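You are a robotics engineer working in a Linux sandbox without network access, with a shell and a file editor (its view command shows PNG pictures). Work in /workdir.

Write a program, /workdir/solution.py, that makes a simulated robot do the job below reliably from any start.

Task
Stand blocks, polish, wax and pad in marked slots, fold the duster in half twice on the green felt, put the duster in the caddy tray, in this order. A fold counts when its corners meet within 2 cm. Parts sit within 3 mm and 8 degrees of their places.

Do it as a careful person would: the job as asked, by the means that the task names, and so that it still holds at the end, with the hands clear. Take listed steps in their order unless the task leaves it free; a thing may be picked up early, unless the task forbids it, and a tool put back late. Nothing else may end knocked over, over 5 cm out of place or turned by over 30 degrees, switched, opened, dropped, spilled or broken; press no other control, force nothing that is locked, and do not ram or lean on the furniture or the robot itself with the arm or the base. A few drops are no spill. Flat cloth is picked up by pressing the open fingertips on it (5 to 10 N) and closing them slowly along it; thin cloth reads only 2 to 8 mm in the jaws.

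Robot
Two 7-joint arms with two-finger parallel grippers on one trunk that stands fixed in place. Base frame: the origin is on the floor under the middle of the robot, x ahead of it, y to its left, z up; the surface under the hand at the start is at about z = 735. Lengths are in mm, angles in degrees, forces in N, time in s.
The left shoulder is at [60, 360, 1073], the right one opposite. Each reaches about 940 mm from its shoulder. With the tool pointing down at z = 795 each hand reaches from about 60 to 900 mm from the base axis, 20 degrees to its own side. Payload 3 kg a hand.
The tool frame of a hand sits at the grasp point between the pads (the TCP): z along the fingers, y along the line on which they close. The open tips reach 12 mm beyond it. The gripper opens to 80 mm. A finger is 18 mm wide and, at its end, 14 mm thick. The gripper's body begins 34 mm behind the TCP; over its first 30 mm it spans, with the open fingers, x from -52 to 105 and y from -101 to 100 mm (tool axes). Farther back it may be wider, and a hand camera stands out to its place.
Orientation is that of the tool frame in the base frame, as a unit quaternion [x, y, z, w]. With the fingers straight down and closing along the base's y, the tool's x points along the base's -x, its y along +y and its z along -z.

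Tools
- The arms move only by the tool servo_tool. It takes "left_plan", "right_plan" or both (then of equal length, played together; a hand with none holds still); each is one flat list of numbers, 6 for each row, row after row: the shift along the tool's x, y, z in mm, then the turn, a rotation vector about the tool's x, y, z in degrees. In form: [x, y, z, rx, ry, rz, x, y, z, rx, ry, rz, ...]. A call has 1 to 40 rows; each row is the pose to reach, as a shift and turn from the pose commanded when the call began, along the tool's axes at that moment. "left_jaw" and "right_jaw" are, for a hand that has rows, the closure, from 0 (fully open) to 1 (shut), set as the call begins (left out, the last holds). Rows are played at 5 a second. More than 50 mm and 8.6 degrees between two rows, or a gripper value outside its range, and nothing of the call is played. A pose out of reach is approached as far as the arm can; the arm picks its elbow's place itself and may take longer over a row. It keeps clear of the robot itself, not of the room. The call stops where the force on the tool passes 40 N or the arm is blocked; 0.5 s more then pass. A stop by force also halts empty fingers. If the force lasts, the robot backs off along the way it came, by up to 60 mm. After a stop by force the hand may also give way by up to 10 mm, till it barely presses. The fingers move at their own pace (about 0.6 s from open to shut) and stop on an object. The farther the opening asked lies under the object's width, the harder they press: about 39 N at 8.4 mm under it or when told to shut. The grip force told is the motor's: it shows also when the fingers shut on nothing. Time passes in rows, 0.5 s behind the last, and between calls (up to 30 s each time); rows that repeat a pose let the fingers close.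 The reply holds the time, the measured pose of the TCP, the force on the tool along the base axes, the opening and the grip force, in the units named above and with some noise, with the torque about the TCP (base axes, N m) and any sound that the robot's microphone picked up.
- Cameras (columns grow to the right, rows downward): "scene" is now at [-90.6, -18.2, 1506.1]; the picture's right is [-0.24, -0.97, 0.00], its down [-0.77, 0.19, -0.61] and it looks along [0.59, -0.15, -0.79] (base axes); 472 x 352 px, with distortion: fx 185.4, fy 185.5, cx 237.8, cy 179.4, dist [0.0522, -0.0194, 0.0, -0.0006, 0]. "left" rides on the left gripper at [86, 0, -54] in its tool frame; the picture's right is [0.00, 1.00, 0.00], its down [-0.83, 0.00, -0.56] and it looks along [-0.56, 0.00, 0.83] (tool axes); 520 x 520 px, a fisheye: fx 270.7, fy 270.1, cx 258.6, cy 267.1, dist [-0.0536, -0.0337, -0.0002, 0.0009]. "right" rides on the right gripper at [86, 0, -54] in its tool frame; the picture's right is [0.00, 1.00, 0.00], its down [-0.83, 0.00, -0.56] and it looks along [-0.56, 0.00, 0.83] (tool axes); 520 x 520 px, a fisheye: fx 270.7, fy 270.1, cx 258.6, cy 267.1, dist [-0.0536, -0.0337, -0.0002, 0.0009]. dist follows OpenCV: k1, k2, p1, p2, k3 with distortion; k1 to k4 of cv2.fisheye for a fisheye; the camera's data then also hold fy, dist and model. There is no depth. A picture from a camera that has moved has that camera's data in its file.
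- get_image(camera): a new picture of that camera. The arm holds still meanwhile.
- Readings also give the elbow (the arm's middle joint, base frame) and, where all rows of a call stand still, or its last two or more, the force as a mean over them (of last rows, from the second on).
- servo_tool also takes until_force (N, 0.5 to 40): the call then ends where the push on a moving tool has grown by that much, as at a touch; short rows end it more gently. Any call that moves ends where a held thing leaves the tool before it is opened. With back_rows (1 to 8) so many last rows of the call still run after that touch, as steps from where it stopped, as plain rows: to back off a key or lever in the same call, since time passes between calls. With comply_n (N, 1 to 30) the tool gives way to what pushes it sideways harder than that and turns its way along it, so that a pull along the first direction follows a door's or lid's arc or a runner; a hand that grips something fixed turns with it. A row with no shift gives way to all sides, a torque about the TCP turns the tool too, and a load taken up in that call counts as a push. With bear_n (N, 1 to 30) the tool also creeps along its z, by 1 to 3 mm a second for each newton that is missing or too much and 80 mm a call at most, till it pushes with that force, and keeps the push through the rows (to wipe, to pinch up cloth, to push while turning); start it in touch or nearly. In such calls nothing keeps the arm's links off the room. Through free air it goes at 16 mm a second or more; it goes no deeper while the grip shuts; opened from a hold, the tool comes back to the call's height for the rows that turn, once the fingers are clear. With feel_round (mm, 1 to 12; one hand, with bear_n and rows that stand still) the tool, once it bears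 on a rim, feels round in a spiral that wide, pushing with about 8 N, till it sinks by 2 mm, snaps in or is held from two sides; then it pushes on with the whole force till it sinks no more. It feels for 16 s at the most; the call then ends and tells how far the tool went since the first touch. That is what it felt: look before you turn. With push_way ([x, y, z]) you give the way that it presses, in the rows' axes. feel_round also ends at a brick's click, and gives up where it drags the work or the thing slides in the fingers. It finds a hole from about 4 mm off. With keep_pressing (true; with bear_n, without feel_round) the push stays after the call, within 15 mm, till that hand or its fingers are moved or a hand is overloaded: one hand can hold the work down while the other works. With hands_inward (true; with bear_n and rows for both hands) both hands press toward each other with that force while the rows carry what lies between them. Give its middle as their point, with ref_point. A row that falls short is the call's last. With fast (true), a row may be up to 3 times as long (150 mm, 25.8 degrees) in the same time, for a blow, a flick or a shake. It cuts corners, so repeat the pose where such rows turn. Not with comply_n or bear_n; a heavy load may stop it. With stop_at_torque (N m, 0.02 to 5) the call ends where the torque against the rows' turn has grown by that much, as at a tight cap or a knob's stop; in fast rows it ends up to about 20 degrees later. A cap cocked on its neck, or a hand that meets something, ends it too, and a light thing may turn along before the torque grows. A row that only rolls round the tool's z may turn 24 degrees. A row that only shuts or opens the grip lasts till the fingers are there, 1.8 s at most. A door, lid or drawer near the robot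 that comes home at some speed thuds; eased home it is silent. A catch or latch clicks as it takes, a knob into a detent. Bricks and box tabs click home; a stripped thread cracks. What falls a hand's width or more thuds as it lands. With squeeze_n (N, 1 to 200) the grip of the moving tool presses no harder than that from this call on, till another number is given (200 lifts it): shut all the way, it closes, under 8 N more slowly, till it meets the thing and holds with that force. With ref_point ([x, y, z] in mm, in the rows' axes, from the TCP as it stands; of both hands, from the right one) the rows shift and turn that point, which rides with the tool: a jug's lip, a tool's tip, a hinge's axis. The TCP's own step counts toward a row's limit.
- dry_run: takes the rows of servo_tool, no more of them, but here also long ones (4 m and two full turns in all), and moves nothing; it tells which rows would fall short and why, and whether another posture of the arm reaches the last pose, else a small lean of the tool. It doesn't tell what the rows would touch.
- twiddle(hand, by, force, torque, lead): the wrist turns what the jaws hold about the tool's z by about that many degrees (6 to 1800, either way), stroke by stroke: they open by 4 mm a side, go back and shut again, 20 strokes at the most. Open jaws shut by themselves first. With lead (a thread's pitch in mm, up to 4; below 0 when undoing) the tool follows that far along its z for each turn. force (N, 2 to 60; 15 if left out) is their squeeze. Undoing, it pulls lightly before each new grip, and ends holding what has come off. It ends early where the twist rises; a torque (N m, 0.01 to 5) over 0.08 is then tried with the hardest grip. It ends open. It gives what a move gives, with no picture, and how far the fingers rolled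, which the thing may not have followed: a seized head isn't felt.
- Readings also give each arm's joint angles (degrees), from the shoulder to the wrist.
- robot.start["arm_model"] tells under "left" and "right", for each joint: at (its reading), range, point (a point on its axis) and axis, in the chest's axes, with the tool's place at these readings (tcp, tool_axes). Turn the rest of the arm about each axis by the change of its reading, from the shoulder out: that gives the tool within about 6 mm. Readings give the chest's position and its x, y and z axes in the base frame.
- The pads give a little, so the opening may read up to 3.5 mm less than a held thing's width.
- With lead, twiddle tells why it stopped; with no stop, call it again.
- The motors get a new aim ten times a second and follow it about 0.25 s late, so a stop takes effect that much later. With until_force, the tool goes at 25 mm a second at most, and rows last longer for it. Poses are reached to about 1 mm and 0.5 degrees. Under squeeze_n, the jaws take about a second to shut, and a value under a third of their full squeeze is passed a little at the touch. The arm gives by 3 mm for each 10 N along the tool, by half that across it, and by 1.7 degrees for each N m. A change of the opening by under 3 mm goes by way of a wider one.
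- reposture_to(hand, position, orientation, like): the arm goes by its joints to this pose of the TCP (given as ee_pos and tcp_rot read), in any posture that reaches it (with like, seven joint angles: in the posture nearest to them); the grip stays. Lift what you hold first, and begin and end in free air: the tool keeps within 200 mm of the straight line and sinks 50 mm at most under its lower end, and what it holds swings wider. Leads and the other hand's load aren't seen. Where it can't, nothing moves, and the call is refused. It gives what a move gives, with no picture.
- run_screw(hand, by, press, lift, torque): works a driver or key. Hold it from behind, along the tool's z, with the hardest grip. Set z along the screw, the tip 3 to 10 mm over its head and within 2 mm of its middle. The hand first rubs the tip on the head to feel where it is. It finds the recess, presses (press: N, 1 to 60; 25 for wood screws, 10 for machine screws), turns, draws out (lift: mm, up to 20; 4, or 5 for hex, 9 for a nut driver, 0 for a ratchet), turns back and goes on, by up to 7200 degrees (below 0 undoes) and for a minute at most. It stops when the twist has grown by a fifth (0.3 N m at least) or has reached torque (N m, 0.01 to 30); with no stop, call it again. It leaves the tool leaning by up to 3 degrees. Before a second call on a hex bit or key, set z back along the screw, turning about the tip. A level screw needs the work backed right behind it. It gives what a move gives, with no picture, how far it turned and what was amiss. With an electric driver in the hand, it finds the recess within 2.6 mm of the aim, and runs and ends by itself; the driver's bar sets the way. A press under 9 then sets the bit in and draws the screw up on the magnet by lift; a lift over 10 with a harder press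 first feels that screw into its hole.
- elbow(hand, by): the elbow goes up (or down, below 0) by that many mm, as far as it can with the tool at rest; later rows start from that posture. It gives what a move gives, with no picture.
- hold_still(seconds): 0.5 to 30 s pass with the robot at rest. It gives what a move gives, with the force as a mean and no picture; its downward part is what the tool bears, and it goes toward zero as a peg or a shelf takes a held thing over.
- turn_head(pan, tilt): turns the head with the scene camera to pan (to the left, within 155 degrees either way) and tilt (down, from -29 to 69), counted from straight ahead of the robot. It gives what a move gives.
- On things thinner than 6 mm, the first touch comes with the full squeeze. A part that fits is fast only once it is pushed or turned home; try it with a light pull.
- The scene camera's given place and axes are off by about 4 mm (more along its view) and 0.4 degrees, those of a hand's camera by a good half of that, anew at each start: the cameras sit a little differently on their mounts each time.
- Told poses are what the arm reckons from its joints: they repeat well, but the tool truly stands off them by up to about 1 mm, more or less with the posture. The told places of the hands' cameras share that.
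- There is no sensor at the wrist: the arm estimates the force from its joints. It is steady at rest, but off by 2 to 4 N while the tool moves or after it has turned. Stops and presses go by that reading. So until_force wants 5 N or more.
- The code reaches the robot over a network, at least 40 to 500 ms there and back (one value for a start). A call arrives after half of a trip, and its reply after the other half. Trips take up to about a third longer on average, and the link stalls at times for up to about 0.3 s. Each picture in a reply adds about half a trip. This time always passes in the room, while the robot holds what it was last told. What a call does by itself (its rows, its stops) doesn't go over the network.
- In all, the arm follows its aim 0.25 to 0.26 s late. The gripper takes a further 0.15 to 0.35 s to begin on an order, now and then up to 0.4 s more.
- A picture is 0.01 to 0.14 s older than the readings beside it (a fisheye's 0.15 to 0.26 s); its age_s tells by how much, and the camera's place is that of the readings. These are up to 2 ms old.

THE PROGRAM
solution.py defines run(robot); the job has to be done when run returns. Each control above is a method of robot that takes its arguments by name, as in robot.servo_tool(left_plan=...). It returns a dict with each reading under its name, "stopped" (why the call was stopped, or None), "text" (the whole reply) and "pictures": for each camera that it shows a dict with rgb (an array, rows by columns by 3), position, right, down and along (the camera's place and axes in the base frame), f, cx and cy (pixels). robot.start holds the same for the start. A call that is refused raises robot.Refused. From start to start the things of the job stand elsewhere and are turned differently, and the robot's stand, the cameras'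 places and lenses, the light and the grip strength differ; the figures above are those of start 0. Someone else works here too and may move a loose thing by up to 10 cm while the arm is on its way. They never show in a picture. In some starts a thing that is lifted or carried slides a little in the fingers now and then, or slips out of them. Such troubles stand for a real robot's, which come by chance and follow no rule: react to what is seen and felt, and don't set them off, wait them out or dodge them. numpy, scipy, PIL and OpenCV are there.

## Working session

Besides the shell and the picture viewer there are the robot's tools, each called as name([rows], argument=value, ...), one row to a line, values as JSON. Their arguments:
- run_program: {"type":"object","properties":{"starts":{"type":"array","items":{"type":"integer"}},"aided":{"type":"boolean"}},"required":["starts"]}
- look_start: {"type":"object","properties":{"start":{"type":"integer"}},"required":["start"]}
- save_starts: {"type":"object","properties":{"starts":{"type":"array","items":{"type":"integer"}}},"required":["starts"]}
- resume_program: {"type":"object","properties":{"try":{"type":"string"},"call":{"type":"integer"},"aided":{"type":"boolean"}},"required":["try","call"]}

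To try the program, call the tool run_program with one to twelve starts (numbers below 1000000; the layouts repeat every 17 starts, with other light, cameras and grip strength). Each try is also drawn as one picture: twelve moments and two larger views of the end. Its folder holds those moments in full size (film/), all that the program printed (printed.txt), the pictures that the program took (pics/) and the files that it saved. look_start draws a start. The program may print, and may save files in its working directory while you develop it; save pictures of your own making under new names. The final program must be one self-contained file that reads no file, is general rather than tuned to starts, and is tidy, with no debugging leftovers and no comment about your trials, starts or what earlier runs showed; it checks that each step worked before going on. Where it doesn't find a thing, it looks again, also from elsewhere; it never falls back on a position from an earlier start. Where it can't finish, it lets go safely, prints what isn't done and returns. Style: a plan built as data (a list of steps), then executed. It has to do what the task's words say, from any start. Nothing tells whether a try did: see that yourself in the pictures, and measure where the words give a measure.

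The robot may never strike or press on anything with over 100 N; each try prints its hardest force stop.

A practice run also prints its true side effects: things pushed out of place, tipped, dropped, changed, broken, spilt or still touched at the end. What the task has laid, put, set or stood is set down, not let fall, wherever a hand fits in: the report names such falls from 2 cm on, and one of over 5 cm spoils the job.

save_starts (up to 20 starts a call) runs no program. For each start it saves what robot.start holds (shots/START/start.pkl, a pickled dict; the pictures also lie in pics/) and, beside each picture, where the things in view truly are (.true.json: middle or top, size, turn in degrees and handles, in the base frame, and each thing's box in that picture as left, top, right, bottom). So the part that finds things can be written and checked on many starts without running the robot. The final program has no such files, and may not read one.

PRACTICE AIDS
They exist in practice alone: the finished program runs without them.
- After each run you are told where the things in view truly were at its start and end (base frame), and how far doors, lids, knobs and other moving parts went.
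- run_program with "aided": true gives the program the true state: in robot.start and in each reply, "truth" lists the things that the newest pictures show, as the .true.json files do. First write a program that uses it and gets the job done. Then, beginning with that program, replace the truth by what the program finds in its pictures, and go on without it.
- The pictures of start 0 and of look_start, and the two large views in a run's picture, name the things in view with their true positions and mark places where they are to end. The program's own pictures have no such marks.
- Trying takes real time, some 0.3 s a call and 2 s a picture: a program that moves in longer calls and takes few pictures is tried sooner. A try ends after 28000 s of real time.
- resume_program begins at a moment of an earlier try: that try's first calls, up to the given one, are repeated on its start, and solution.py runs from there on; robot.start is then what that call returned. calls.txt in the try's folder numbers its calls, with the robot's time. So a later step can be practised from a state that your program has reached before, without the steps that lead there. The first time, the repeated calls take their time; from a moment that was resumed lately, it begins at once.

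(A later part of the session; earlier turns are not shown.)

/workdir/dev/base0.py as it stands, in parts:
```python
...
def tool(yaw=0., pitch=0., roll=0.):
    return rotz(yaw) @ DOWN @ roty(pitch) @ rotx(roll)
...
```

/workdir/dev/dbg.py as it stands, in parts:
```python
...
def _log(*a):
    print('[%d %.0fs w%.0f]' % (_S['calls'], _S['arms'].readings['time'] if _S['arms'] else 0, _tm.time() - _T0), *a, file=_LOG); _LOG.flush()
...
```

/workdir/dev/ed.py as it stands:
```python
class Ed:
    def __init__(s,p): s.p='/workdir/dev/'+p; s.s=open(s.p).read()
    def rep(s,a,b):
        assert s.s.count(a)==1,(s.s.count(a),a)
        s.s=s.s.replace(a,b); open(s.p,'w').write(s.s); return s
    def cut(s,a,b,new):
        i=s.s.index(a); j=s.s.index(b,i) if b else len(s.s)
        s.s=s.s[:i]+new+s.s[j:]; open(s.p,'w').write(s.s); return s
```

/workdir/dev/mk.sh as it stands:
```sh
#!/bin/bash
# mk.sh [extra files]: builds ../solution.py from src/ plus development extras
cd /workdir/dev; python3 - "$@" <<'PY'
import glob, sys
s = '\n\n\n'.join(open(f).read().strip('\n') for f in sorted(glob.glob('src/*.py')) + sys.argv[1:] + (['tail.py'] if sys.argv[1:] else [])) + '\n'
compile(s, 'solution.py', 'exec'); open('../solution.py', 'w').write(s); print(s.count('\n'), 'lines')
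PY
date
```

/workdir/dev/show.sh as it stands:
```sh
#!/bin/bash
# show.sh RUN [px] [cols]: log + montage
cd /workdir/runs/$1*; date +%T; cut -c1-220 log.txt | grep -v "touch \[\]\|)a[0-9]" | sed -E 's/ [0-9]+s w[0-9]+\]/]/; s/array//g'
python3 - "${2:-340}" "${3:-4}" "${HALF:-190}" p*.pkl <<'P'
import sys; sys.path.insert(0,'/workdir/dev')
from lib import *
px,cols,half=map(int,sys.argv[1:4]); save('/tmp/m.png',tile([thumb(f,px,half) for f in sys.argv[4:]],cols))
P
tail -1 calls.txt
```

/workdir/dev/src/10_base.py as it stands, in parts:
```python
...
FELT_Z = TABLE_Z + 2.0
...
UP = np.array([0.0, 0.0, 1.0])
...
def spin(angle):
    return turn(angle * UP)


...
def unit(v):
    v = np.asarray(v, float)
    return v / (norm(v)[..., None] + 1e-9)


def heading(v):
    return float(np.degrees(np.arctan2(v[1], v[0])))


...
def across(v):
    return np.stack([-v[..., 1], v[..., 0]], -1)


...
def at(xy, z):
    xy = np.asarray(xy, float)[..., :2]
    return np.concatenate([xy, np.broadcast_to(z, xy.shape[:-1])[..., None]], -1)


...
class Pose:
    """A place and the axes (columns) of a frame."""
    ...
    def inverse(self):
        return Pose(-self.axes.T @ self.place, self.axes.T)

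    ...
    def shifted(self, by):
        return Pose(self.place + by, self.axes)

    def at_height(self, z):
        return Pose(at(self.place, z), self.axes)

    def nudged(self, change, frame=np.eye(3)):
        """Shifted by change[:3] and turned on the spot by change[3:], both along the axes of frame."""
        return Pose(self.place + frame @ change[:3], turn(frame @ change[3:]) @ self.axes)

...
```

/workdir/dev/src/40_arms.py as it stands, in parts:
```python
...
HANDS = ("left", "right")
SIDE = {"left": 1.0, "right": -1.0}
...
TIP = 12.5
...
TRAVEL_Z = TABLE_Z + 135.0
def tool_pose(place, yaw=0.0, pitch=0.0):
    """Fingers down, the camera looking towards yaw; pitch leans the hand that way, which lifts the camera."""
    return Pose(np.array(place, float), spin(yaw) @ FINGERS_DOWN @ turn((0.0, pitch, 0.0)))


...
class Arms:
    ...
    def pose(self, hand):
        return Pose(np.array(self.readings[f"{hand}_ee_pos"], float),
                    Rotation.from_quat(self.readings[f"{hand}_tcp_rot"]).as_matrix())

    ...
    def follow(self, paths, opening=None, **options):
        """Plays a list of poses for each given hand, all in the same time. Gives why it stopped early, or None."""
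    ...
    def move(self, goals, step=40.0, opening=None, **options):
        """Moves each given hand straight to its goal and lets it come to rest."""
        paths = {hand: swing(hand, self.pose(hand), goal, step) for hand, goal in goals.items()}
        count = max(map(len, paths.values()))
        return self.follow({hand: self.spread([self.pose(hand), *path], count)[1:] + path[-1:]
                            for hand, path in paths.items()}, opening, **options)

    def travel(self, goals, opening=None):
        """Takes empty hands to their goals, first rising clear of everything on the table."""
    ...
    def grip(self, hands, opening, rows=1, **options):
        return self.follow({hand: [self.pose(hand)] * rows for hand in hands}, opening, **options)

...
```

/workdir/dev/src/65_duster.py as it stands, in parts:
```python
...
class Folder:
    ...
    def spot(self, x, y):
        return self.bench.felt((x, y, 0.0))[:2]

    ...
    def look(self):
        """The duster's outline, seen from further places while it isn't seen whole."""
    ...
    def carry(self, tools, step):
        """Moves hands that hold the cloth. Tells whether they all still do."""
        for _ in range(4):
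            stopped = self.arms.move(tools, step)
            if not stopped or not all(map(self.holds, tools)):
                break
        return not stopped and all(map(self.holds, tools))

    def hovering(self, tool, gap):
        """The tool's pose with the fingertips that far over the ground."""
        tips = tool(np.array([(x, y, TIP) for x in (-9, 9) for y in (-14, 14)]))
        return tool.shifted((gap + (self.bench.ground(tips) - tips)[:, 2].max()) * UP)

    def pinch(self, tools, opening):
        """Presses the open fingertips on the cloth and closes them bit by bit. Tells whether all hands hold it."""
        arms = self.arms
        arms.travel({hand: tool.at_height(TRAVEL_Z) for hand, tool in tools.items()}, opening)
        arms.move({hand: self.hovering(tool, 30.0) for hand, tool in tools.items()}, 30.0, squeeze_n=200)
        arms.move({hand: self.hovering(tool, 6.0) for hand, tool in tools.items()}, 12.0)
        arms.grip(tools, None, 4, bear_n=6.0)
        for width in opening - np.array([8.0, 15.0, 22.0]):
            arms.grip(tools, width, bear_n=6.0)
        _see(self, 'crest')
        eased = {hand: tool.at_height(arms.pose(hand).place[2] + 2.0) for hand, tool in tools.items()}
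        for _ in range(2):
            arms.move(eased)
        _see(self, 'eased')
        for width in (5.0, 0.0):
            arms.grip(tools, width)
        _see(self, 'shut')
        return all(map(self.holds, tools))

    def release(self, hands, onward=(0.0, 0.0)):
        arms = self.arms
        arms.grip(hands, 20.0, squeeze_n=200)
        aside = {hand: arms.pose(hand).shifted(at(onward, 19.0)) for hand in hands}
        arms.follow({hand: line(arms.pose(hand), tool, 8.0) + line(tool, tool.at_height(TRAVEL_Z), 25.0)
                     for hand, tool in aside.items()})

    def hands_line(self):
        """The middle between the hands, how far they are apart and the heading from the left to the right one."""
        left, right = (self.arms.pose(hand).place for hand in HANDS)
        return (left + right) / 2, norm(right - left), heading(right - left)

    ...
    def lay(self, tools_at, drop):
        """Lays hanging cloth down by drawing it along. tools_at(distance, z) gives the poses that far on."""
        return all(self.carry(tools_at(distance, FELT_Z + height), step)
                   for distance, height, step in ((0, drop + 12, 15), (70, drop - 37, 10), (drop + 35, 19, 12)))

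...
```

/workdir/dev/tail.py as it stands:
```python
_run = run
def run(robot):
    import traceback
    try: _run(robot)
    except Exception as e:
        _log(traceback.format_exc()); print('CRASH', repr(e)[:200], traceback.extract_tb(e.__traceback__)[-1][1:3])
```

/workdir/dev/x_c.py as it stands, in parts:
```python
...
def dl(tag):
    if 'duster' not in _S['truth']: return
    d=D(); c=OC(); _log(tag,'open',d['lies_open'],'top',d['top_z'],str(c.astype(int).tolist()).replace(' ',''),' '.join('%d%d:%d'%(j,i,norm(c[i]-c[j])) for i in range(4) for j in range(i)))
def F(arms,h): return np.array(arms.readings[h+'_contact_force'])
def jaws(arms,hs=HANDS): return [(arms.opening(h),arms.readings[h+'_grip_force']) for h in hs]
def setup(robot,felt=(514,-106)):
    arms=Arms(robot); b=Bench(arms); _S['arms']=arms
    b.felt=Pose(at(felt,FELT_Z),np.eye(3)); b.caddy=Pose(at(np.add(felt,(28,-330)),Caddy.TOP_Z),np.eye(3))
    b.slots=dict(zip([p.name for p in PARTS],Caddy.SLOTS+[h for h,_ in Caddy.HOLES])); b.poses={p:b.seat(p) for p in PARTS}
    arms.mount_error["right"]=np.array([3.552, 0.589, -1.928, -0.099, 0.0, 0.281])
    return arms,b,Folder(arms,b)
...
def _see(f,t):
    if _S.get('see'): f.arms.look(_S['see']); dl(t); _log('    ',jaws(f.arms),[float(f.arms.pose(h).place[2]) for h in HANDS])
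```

View /tmp/m.png

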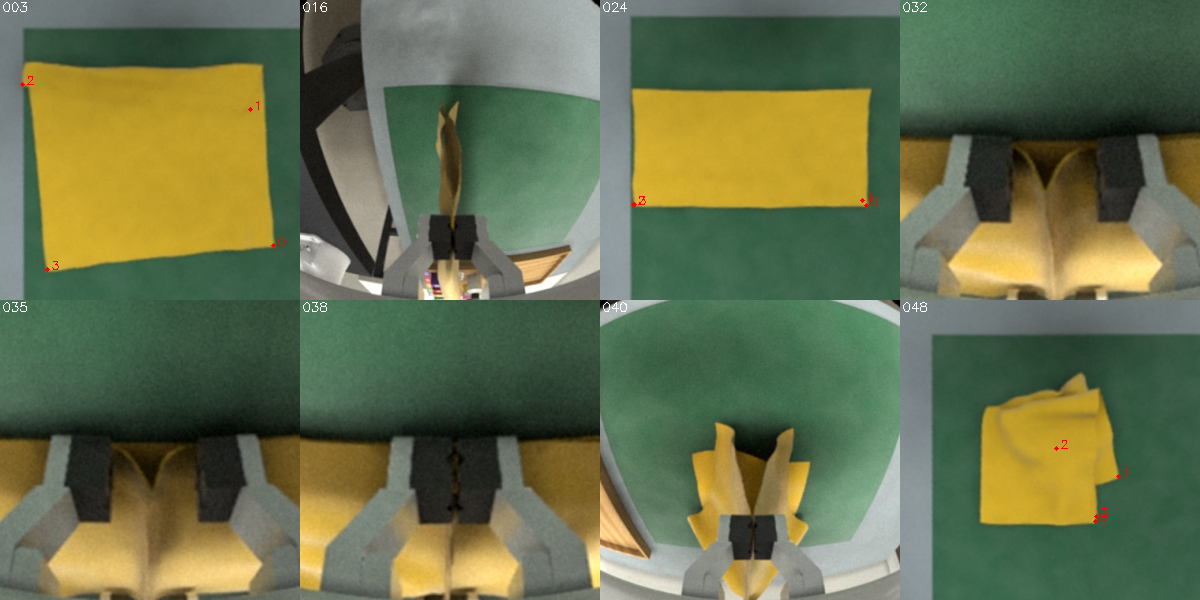

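```bash
cd /workdir/dev; cp x_e.py x_fold.py; python3 - <<'E'
from ed import Ed
e=Ed('src/65_duster.py')
e.cut("        eased = {hand: tool.at_height","        _see(self, 'eased')","        arms.move({hand: arms.pose(hand).shifted(5.0 * UP) for hand in tools})\n")
e.rep("        _see(self, 'eased')\n","")
E
cat >> x_c.py <<'E'
def sweep(f,tools,inward,opening=42,bear=6):
    "tools: poses at which the jaws end up shut"
    arms=f.arms; back=lambda t,w: t.shifted(at(inward,0)*-w/2)
    arms.travel({h:back(t,opening).at_height(TRAVEL_Z) for h,t in tools.items()},opening)
    arms.move({h:f.hovering(back(t,opening),30) for h,t in tools.items()},30,squeeze_n=200)
    arms.move({h:f.hovering(back(t,opening),6) for h,t in tools.items()},12); arms.grip(tools,None,4,bear_n=bear)
    for w in (31,24,17,11,5,0):
        arms.follow({h:[back(t,w).at_height(arms.pose(h).place[2])]*2 for h,t in tools.items()},w,bear_n=bear)
        if w in (17,): _see(f,w)
    arms.grip(tools,0); _see(f,'shut')
    _log('sweep',jaws(arms,tools),[arms.pose(h).place for h in tools]); return all(map(f.holds,tools))
def rolled(tool,outward,by):
    tip=Pose(np.array([0,0,TIP]),np.eye(3)); return (tool@tip).nudged(np.r_[0,0,0,at(across(outward),0)*by])@tip.inverse
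E
cat > x_e.py <<'E'
def run(robot):
    arms,b,f=setup(robot); a=np.array([453,-74.8]); b=np.array([601,-76.]); u=unit(b-a)
    _S['see']='right'
    A=tool_pose(at(a+29*u,0),heading(u)+90)
    if not sweep(f,{'right':A},u): return
    arms.move({'right':rolled(A.at_height(756),-u,16)})
    _S['see']='left'
    if not f.pinch({'left':tool_pose(at(b-10*u,0),heading(-u),-28)},44): return
    mid,gap,ax=f.hands_line(); base=Pose(at(mid,FELT_Z+15),spin(ax))
    rel={h:(base.inverse@arms.pose(h)).shifted((-SIDE[h]*1.5,0,0)) for h in HANDS}
    T=lambda p,z,ax: {h:Pose(at(p,z),spin(ax))@r for h,r in rel.items()}
    if not f.carry(T(mid,FELT_Z+170,ax+30),15): return
    if not f.carry(T(f.spot(-105,25),FELT_Z+175,-90),15): return
    arms.look('left'); arms.look('right'); dl('hung'); _log(jaws(arms),[F(arms,h) for h in HANDS])
    f.lay(lambda d,z: T(f.spot(d-105,25),z,-90),145); dl('laid'); f.release(HANDS,(35,0)); f.look()
E
./mk.sh dbg.py x_c.py x_e.py
```

```text
1823 lines
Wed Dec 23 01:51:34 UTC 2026
```

resume_program(try="046_start1", call=297, aided=true)

```text
start 1: the program ran to its end; ended at 682 s after 26 calls; force stops 0; side effects: duster is still touched; picture: runs/047_start1/film.png
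truly, at the start (base frame, mm): purple sanding block middle [453.0, 259.0, 765.0], turned 79.0 degrees; red sanding block middle [464.0, 142.0, 765.0], turned 8.0 degrees; orange sanding block middle [413.0, -77.0, 767.0], turned -95.0 degrees; green sanding block middle [396.0, 45.0, 767.0], turned -146.0 degrees; blue sanding block middle [422.0, -21.0, 767.0], turned 113.0 degrees; polish bottle middle [375.0, 228.0, 782.0], turned 15.0 degrees; wax tin middle [539.0, 147.0, 762.0], turned 169.0 degrees; buffing pad middle [395.0, 139.0, 773.0], turned -69.0 degrees; duster middle [753.0, 128.0, 753.0], its own corners [[717.0, 229.0, 738.0], [801.0, 218.0, 747.0], [753.0, 29.0, 736.0], [654.0, 111.0, 736.0]], 25% lying open; green felt top [514.0, -106.0, 737.0], turned 90.0 degrees; caddy tray top [626.0, -436.0, 741.0], turned -90.0 degrees; finishing caddy middle [542.0, -436.0, 752.0], turned -90.0 degrees
truly, at the end (base frame, mm): purple sanding block middle [392.0, -342.0, 773.0], turned 90.0 degrees; red sanding block middle [392.0, -389.0, 773.0], turned -90.0 degrees; orange sanding block middle [392.0, -436.0, 773.0], turned -90.0 degrees; green sanding block middle [392.0, -483.0, 773.0], turned -90.0 degrees; blue sanding block middle [392.0, -530.0, 773.0], turned 90.0 degrees; polish bottle middle [471.0, -358.0, 790.0], turned 12.0 degrees; wax tin middle [471.0, -436.0, 770.0], turned 169.0 degrees; buffing pad middle [472.0, -514.0, 781.0], turned -77.0 degrees; duster middle [524.0, -76.0, 740.0], its own corners [[448.0, -209.0, 739.0], [463.0, -219.0, 739.0], [458.0, 72.0, 738.0], [452.0, 55.0, 738.0]], 48% lying open; green felt top [514.0, -106.0, 737.0], turned 90.0 degrees; caddy tray top [626.0, -436.0, 741.0], turned -90.0 degrees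; finishing caddy middle [542.0, -436.0, 752.0], turned -90.0 degrees
```

```bash
cd /workdir; dev/show.sh 047 300 4
```

```text
01:55:47
[8] 17 open 0.49 top 749.0 [[456,-221,741],[462,-219,739],[457,73,738],[454,63,738]] 01:6 02:294 12:292 03:284 13:282 23:10
[8]      [(19.8, 0.0), (16.8, 0.0)] [985.6, 750.7]
[13] shut open 0.47 top 754.0 [[447,-212,740],[462,-219,739],[457,73,738],[449,55,738]] 01:16 02:285 12:292 03:267 13:274 23:19
[13]      [(19.8, 0.1), (1.8, 36.8)] [985.6, 750.8]
[13] sweep [(1.8, 36.8)] [([481.8, -74.9, 750.8])]
[22] crest open 0.48 top 757.0 [[448,-209,739],[463,-219,739],[458,72,738],[451,54,738]] 01:18 02:281 12:291 03:263 13:273 23:19
[22]      [(20.8, 1.4), (1.8, 37.1)] [753.1, 754.1]
[26] shut open 0.48 top 756.0 [[448,-209,739],[463,-219,739],[458,72,738],[452,55,738]] 01:18 02:281 12:291 03:264 13:274 23:18
[26]      [(0.0, 28.4), (1.8, 36.8)] [754.4, 754.1]
[26] pinch False ([(0.0, 28.4)], [([587., -75., 754.])])
323 681.5 s get_image
```

View /tmp/m.png

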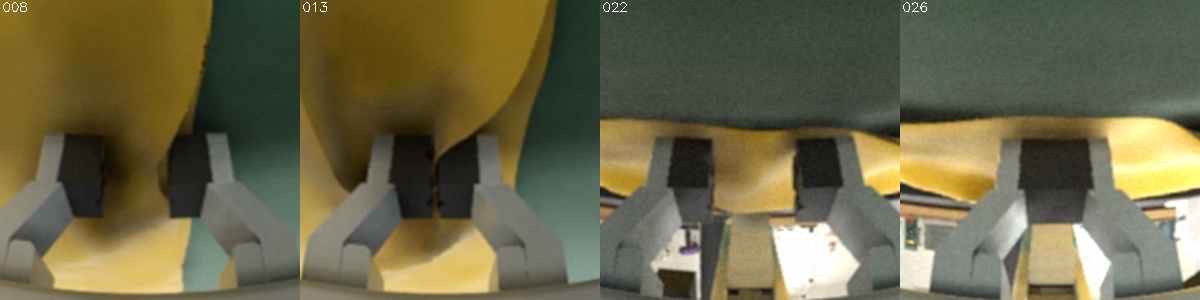

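```bash
cd /workdir; ls dev dev/src; wc -l dev/src/*.py; cat dev/mk.sh
```

```text
dev:
base0.py
crop.py
data.py
dbg.py
e1.py
e2.py
e3.py
ed.py
jaws.py
lib.py
mk.sh
mont.py
show.sh
sl.sh
src
t1.py
t2.py
t3.py
t4.py
t5.py
t6.py
t7.py
t8.py
tail.py
top.py
vis.py
x_c.py
x_drop.py
x_e.py
x_e1.py
x_fold.py
x_parts.py
zoom.py

dev/src:
10_base.py
20_view.py
25_parts.py
30_caddy.py
40_arms.py
50_bench.py
55_stand.py
60_outline.py
65_duster.py
  113 dev/src/10_base.py
  233 dev/src/20_view.py
  222 dev/src/25_parts.py
  105 dev/src/30_caddy.py
  215 dev/src/40_arms.py
  242 dev/src/50_bench.py
  285 dev/src/55_stand.py
  116 dev/src/60_outline.py
  150 dev/src/65_duster.py
 1681 total
#!/bin/bash
# mk.sh [extra files]: builds ../solution.py from src/ plus development extras
cd /workdir/dev; python3 - "$@" <<'PY'
import glob, sys
s = '\n\n\n'.join(open(f).read().strip('\n') for f in sorted(glob.glob('src/*.py')) + sys.argv[1:] + (['tail.py'] if sys.argv[1:] else [])) + '\n'
compile(s, 'solution.py', 'exec'); open('../solution.py', 'w').write(s); print(s.count('\n'), 'lines')
PY
date
```

```bash
cd /workdir/dev; cat src/10_base.py src/40_arms.py
```

```text
"""Tidies a finishing bench: stands the parts in the caddy, folds the duster and lays it in the tray.

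Lengths are in mm, angles in degrees and forces in N; places are in the robot's base frame.
"""
import itertools
from dataclasses import dataclass
from functools import cache, cached_property

import cv2
import numpy as np
from scipy import ndimage
from scipy.optimize import linear_sum_assignment
from scipy.spatial.transform import Rotation

TABLE_Z = 735.0
FELT_Z = TABLE_Z + 2.0
FELT_SIDE = 370.0
UP = np.array([0.0, 0.0, 1.0])


class StepFailed(Exception):
    """A step of the plan could not be done."""


# ---------------------------------------------------------------- geometry

def turn(vector):
    return Rotation.from_rotvec(np.array(vector, float), degrees=True).as_matrix()


def turn_vector(matrix):
    return Rotation.from_matrix(matrix).as_rotvec(degrees=True)


def spin(angle):
    return turn(angle * UP)


def norm(v):
    return np.linalg.norm(v, axis=-1)


def unit(v):
    v = np.asarray(v, float)
    return v / (norm(v)[..., None] + 1e-9)


def heading(v):
    return float(np.degrees(np.arctan2(v[1], v[0])))


def way(angle):
    return np.stack([np.cos(np.radians(angle)), np.sin(np.radians(angle))], -1)


def across(v):
    return np.stack([-v[..., 1], v[..., 0]], -1)


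def wrap(angle, period=360.0):
    return (angle + period / 2) % period - period / 2


def at(xy, z):
    xy = np.asarray(xy, float)[..., :2]
    return np.concatenate([xy, np.broadcast_to(z, xy.shape[:-1])[..., None]], -1)


def grid(xs, ys):
    return np.stack(np.meshgrid(xs, ys, indexing="ij"), -1).astype(float)


def ramp(value, zero, one):
    return np.clip((value - zero) / (one - zero), 0.0, 1.0)


def box_distance(points, low, high):
    return norm(np.maximum(0.0, np.maximum(np.subtract(low, points), np.subtract(points, high))))


@dataclass
class Pose:
    """A place and the axes (columns) of a frame."""
    place: np.ndarray
    axes: np.ndarray

    def __call__(self, points):
        return np.asarray(points, float) @ self.axes.T + self.place

    def __matmul__(self, other):
        return Pose(self(other.place), self.axes @ other.axes)

    @property
    def inverse(self):
        return Pose(-self.axes.T @ self.place, self.axes.T)

    @property
    def tilt(self):
        return float(np.degrees(np.arccos(np.clip(self.axes[2, 2], -1.0, 1.0))))

    def shifted(self, by):
        return Pose(self.place + by, self.axes)

    def at_height(self, z):
        return Pose(at(self.place, z), self.axes)

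    def nudged(self, change, frame=np.eye(3)):
        """Shifted by change[:3] and turned on the spot by change[3:], both along the axes of frame."""
        return Pose(self.place + frame @ change[:3], turn(frame @ change[3:]) @ self.axes)

    def towards(self, other, share):
        twist = turn_vector(self.axes.T @ other.axes)
        return Pose(self.place + (other.place - self.place) * share, self.axes @ turn(twist * share))
# ---------------------------------------------------------------- the arms

HANDS = ("left", "right")
SIDE = {"left": 1.0, "right": -1.0}
OTHER = {"left": "right", "right": "left"}
SHOULDER = {hand: np.array([60.0, 360.0 * SIDE[hand], 1073.0]) for hand in HANDS}
CAMERA = np.array([86.0, 0.0, -54.0])
FINGERS_DOWN = np.diag([-1.0, 1.0, -1.0])
TIP = 12.5
FULLY_OPEN = 80.0
TRAVEL_Z = TABLE_Z + 135.0


def tool_pose(place, yaw=0.0, pitch=0.0):
    """Fingers down, the camera looking towards yaw; pitch leans the hand that way, which lifts the camera."""
    return Pose(np.array(place, float), spin(yaw) @ FINGERS_DOWN @ turn((0.0, pitch, 0.0)))


def camera_pose(eye, yaw=0.0, pitch=0.0):
    """The tool's pose that brings its camera to eye."""
    return tool_pose(eye, yaw, pitch) @ Pose(-CAMERA, np.eye(3))


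def easy_yaw(hand, place):
    """The yaw in the middle of the wrist's range."""
    return heading(place - SHOULDER[hand]) - 45.0 * SIDE[hand]


def yaw_of(hand, pose):
    """The tool's yaw, counted the way round that the wrist can go."""
    easy = easy_yaw(hand, pose.place)
    return easy + wrap(heading(pose.axes[:, 1]) - 90.0 - easy)


def stretch(hand, pose):
    """How far the wrist is from the shoulder."""
    flange = pose((0.0, 0.0, -207.0)) - SHOULDER[hand]
    return norm(flange - 88.0 * unit(flange - (flange @ pose.axes[:, 2]) * pose.axes[:, 2]))


def in_reach(hand, pose):
    return stretch(hand, pose) < 692.0 and abs(yaw_of(hand, pose) - easy_yaw(hand, pose.place)) < 152.0


def hand_boxes(opening):
    """The hand's shape in the tool's frame: the lowest and the highest corner of each of its boxes."""
    half = opening / 2
    return [((-9.5, -half - 14, -34), (9.5, half + 14, TIP)), ((-11, -half - 20, -34), (11, half + 20, -5)),
            ((-12, -half - 27, -34), (12, half + 27, -12)), ((-23, -102, -110), (23, 102, -34)),
            ((-50, -20, -110), (0, 20, -42)), ((0, -20, -90), (92, 20, -46)), ((0, -20, -90), (105, 20, -58)),
            ((-50, -95, -250), (50, 95, -105))]


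@cache
def hand_points(opening):
    return np.vstack([list(itertools.product(*(np.linspace(a, b, int((b - a) / gap) + 2)
                                               for a, b, gap in zip(low, high, (16, 16, 80)))))
                      for low, high in hand_boxes(opening)])


def hand_clearance(pose, opening, points):
    """The least distance between the points and a hand at the pose."""
    local = pose.inverse(points)
    return min(box_distance(local, *box).min(initial=100.0) for box in hand_boxes(opening))


def line(start, end, step=40.0, twist=8.0):
    """Poses from just after start to end, at most step and twist apart."""
    count = max(norm(end.place - start.place) / step, norm(turn_vector(start.axes.T @ end.axes)) / twist, 1)
    return [start.towards(end, share) for share in np.linspace(0, 1, int(np.ceil(count)) + 1)[1:]]


def swing(hand, start, end, step=40.0):
    """Like line, but turning the way round that the wrist can go."""
    first, last = yaw_of(hand, start), yaw_of(hand, end)
    unturned = Pose(end.place, spin(first - last) @ end.axes)
    lean = norm(turn_vector(start.axes.T @ unturned.axes))
    count = int(np.ceil(max(norm(end.place - start.place) / step, (abs(last - first) + lean) / 8.2, 1)))
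    return [start.towards(unturned, share).nudged(np.r_[np.zeros(5), (last - first) * share])
            for share in np.linspace(0, 1, count + 1)[1:]]


class Arms:
    """Moves the hands by poses in the base frame and keeps the latest readings."""
    ROWS = 40

    def __init__(self, robot):
        self.robot = robot
        self.readings = dict(robot.start)
        self.mount_error = {hand: np.zeros(6) for hand in HANDS}

    def pose(self, hand):
        return Pose(np.array(self.readings[f"{hand}_ee_pos"], float),
                    Rotation.from_quat(self.readings[f"{hand}_tcp_rot"]).as_matrix())

    def opening(self, hand):
        return float(self.readings[f"{hand}_width"])

    def view(self, camera, reply):
        picture = reply["pictures"][camera]
        if camera not in HANDS:
            return View(picture)
        return View(picture, self.pose(camera), self.opening(camera), self.mount_error[camera])

    def look(self, camera):
        return self.view(camera, self.robot.get_image(camera=camera))

    def servo(self, **order):
        """One call of the servo. Gives why it stopped early, or None."""
        reply = self.robot.servo_tool(**order)
        self.readings.update(reply)
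        return reply["stopped"]

    def follow(self, paths, opening=None, **options):
        """Plays a list of poses for each given hand, all in the same time. Gives why it stopped early, or None."""
        count = max(map(len, paths.values()))
        paths = {hand: self.spread([self.pose(hand), *path], count) for hand, path in paths.items()}
        for first in range(0, count, self.ROWS):
            order = dict(options)
            for hand, path in paths.items():
                order[f"{hand}_plan"] = self.rows(*path[first:first + 1 + self.ROWS])
                if opening is not None:
                    order[f"{hand}_jaw"] = float(np.clip(1 - opening / FULLY_OPEN, 0.0, 1.0))
            stopped = self.servo(**order)
            if stopped:
                return stopped
        return None

    @staticmethod
    def rows(start, *path):
        return [float(n) for row in map(start.inverse.__matmul__, path) for n in (*row.place, *turn_vector(row.axes))]

    def can_reach(self, hand, goal):
        path = self.spread([self.pose(hand), *swing(hand, self.pose(hand), goal)], 12)
        return "every row is in reach" in self.robot.dry_run(**{f"{hand}_plan": self.rows(*path)})["text"]

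    @staticmethod
    def spread(path, count):
        """The same path in count steps."""
        marks = np.linspace(0, len(path) - 1, count + 1)[:-1]
        return [path[int(mark)].towards(path[int(mark) + 1], mark % 1) for mark in marks] + path[-1:]

    def move(self, goals, step=40.0, opening=None, **options):
        """Moves each given hand straight to its goal and lets it come to rest."""
        paths = {hand: swing(hand, self.pose(hand), goal, step) for hand, goal in goals.items()}
        count = max(map(len, paths.values()))
        return self.follow({hand: self.spread([self.pose(hand), *path], count)[1:] + path[-1:]
                            for hand, path in paths.items()}, opening, **options)

    def travel(self, goals, opening=None):
        """Takes empty hands to their goals, first rising clear of everything on the table."""
        low = {hand: self.pose(hand).at_height(TRAVEL_Z) for hand in goals if self.pose(hand).place[2] < TRAVEL_Z - 5}
        if low:
            self.move(low)
        for _ in range(2):
            self.move(goals, 45.0, opening)
            short = [hand for hand, goal in goals.items() if not self.is_at(hand, goal)]
            if not short:
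                return True
            for hand in short:
                self.unwind(hand)
        return False

    def is_at(self, hand, goal):
        off = goal.inverse @ self.pose(hand)
        return norm(off.place) < 8.0 and norm(turn_vector(off.axes)) < 3.0

    def touch(self, hand, goal, force=7.0, step=5.0):
        """Moves slowly towards the goal; tells whether the hand met something on the way."""
        return bool(self.follow({hand: line(self.pose(hand), goal, step)}, until_force=force))

    def grip(self, hands, opening, rows=1, **options):
        return self.follow({hand: [self.pose(hand)] * rows for hand in hands}, opening, **options)

    def let_go(self, hand):
        """Sets down whatever the jaws hold, opens them and lifts the hand clear."""
        if self.opening(hand) > 0.8 and self.readings[f"{hand}_grip_force"] > 2.0:
            self.touch(hand, self.pose(hand).at_height(TABLE_Z + TIP), 6.0)
            self.grip([hand], self.opening(hand) + 22.0)
        self.move({hand: self.pose(hand).at_height(max(self.pose(hand).place[2], TRAVEL_Z))}, 20.0)

    def trim(self, hand, goal):
        """Brings the hand to the goal as nearly as its joints allow."""
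        for _ in range(5):
            self.move({hand: goal}, 10.0)
            off = self.pose(hand).place - goal.place
            if norm(off[:2]) < 0.3 and abs(off[2]) < 1.0:
                return

    def unwind(self, hand):
        """Brings an empty arm back into its plain posture, elbow up, high over the table."""
        self.move({hand: self.pose(hand).at_height(max(self.pose(hand).place[2], TABLE_Z + 270))})
        goal = tool_pose(at(SHOULDER[hand] + (400, 0, 0), TABLE_Z + 290))
        try:
            self.readings.update(self.robot.reposture_to(
                hand=hand, position=goal.place.tolist(), like=[0, -15, 0, 140, 0, 55, 0],
                orientation=Rotation.from_matrix(goal.axes).as_quat().tolist()))
        except self.robot.Refused as refusal:
            print(f"The {hand} arm keeps its posture: {refusal}")

    def is_wound_up(self, hand):
        return abs(self.readings[f"{hand}_joint angles"][2]) > 75.0

    def park(self, *hands):
        """Takes hands to their own sides, out of each other's way and clear of the work."""
        goals = {hand: tool_pose((420.0, 540.0 * SIDE[hand], TABLE_Z + 270)) for hand in hands}
        away = {hand: goal for hand, goal in goals.items() if not self.is_at(hand, goal)}
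        if away:
            self.travel(away)

    def make_room_for(self, hand):
        if self.pose(OTHER[hand]).place[1] * SIDE[hand] > (-250.0 if hand == "left" else -500.0):
            self.park(OTHER[hand])
        if self.is_wound_up(hand):
            self.unwind(hand)
```

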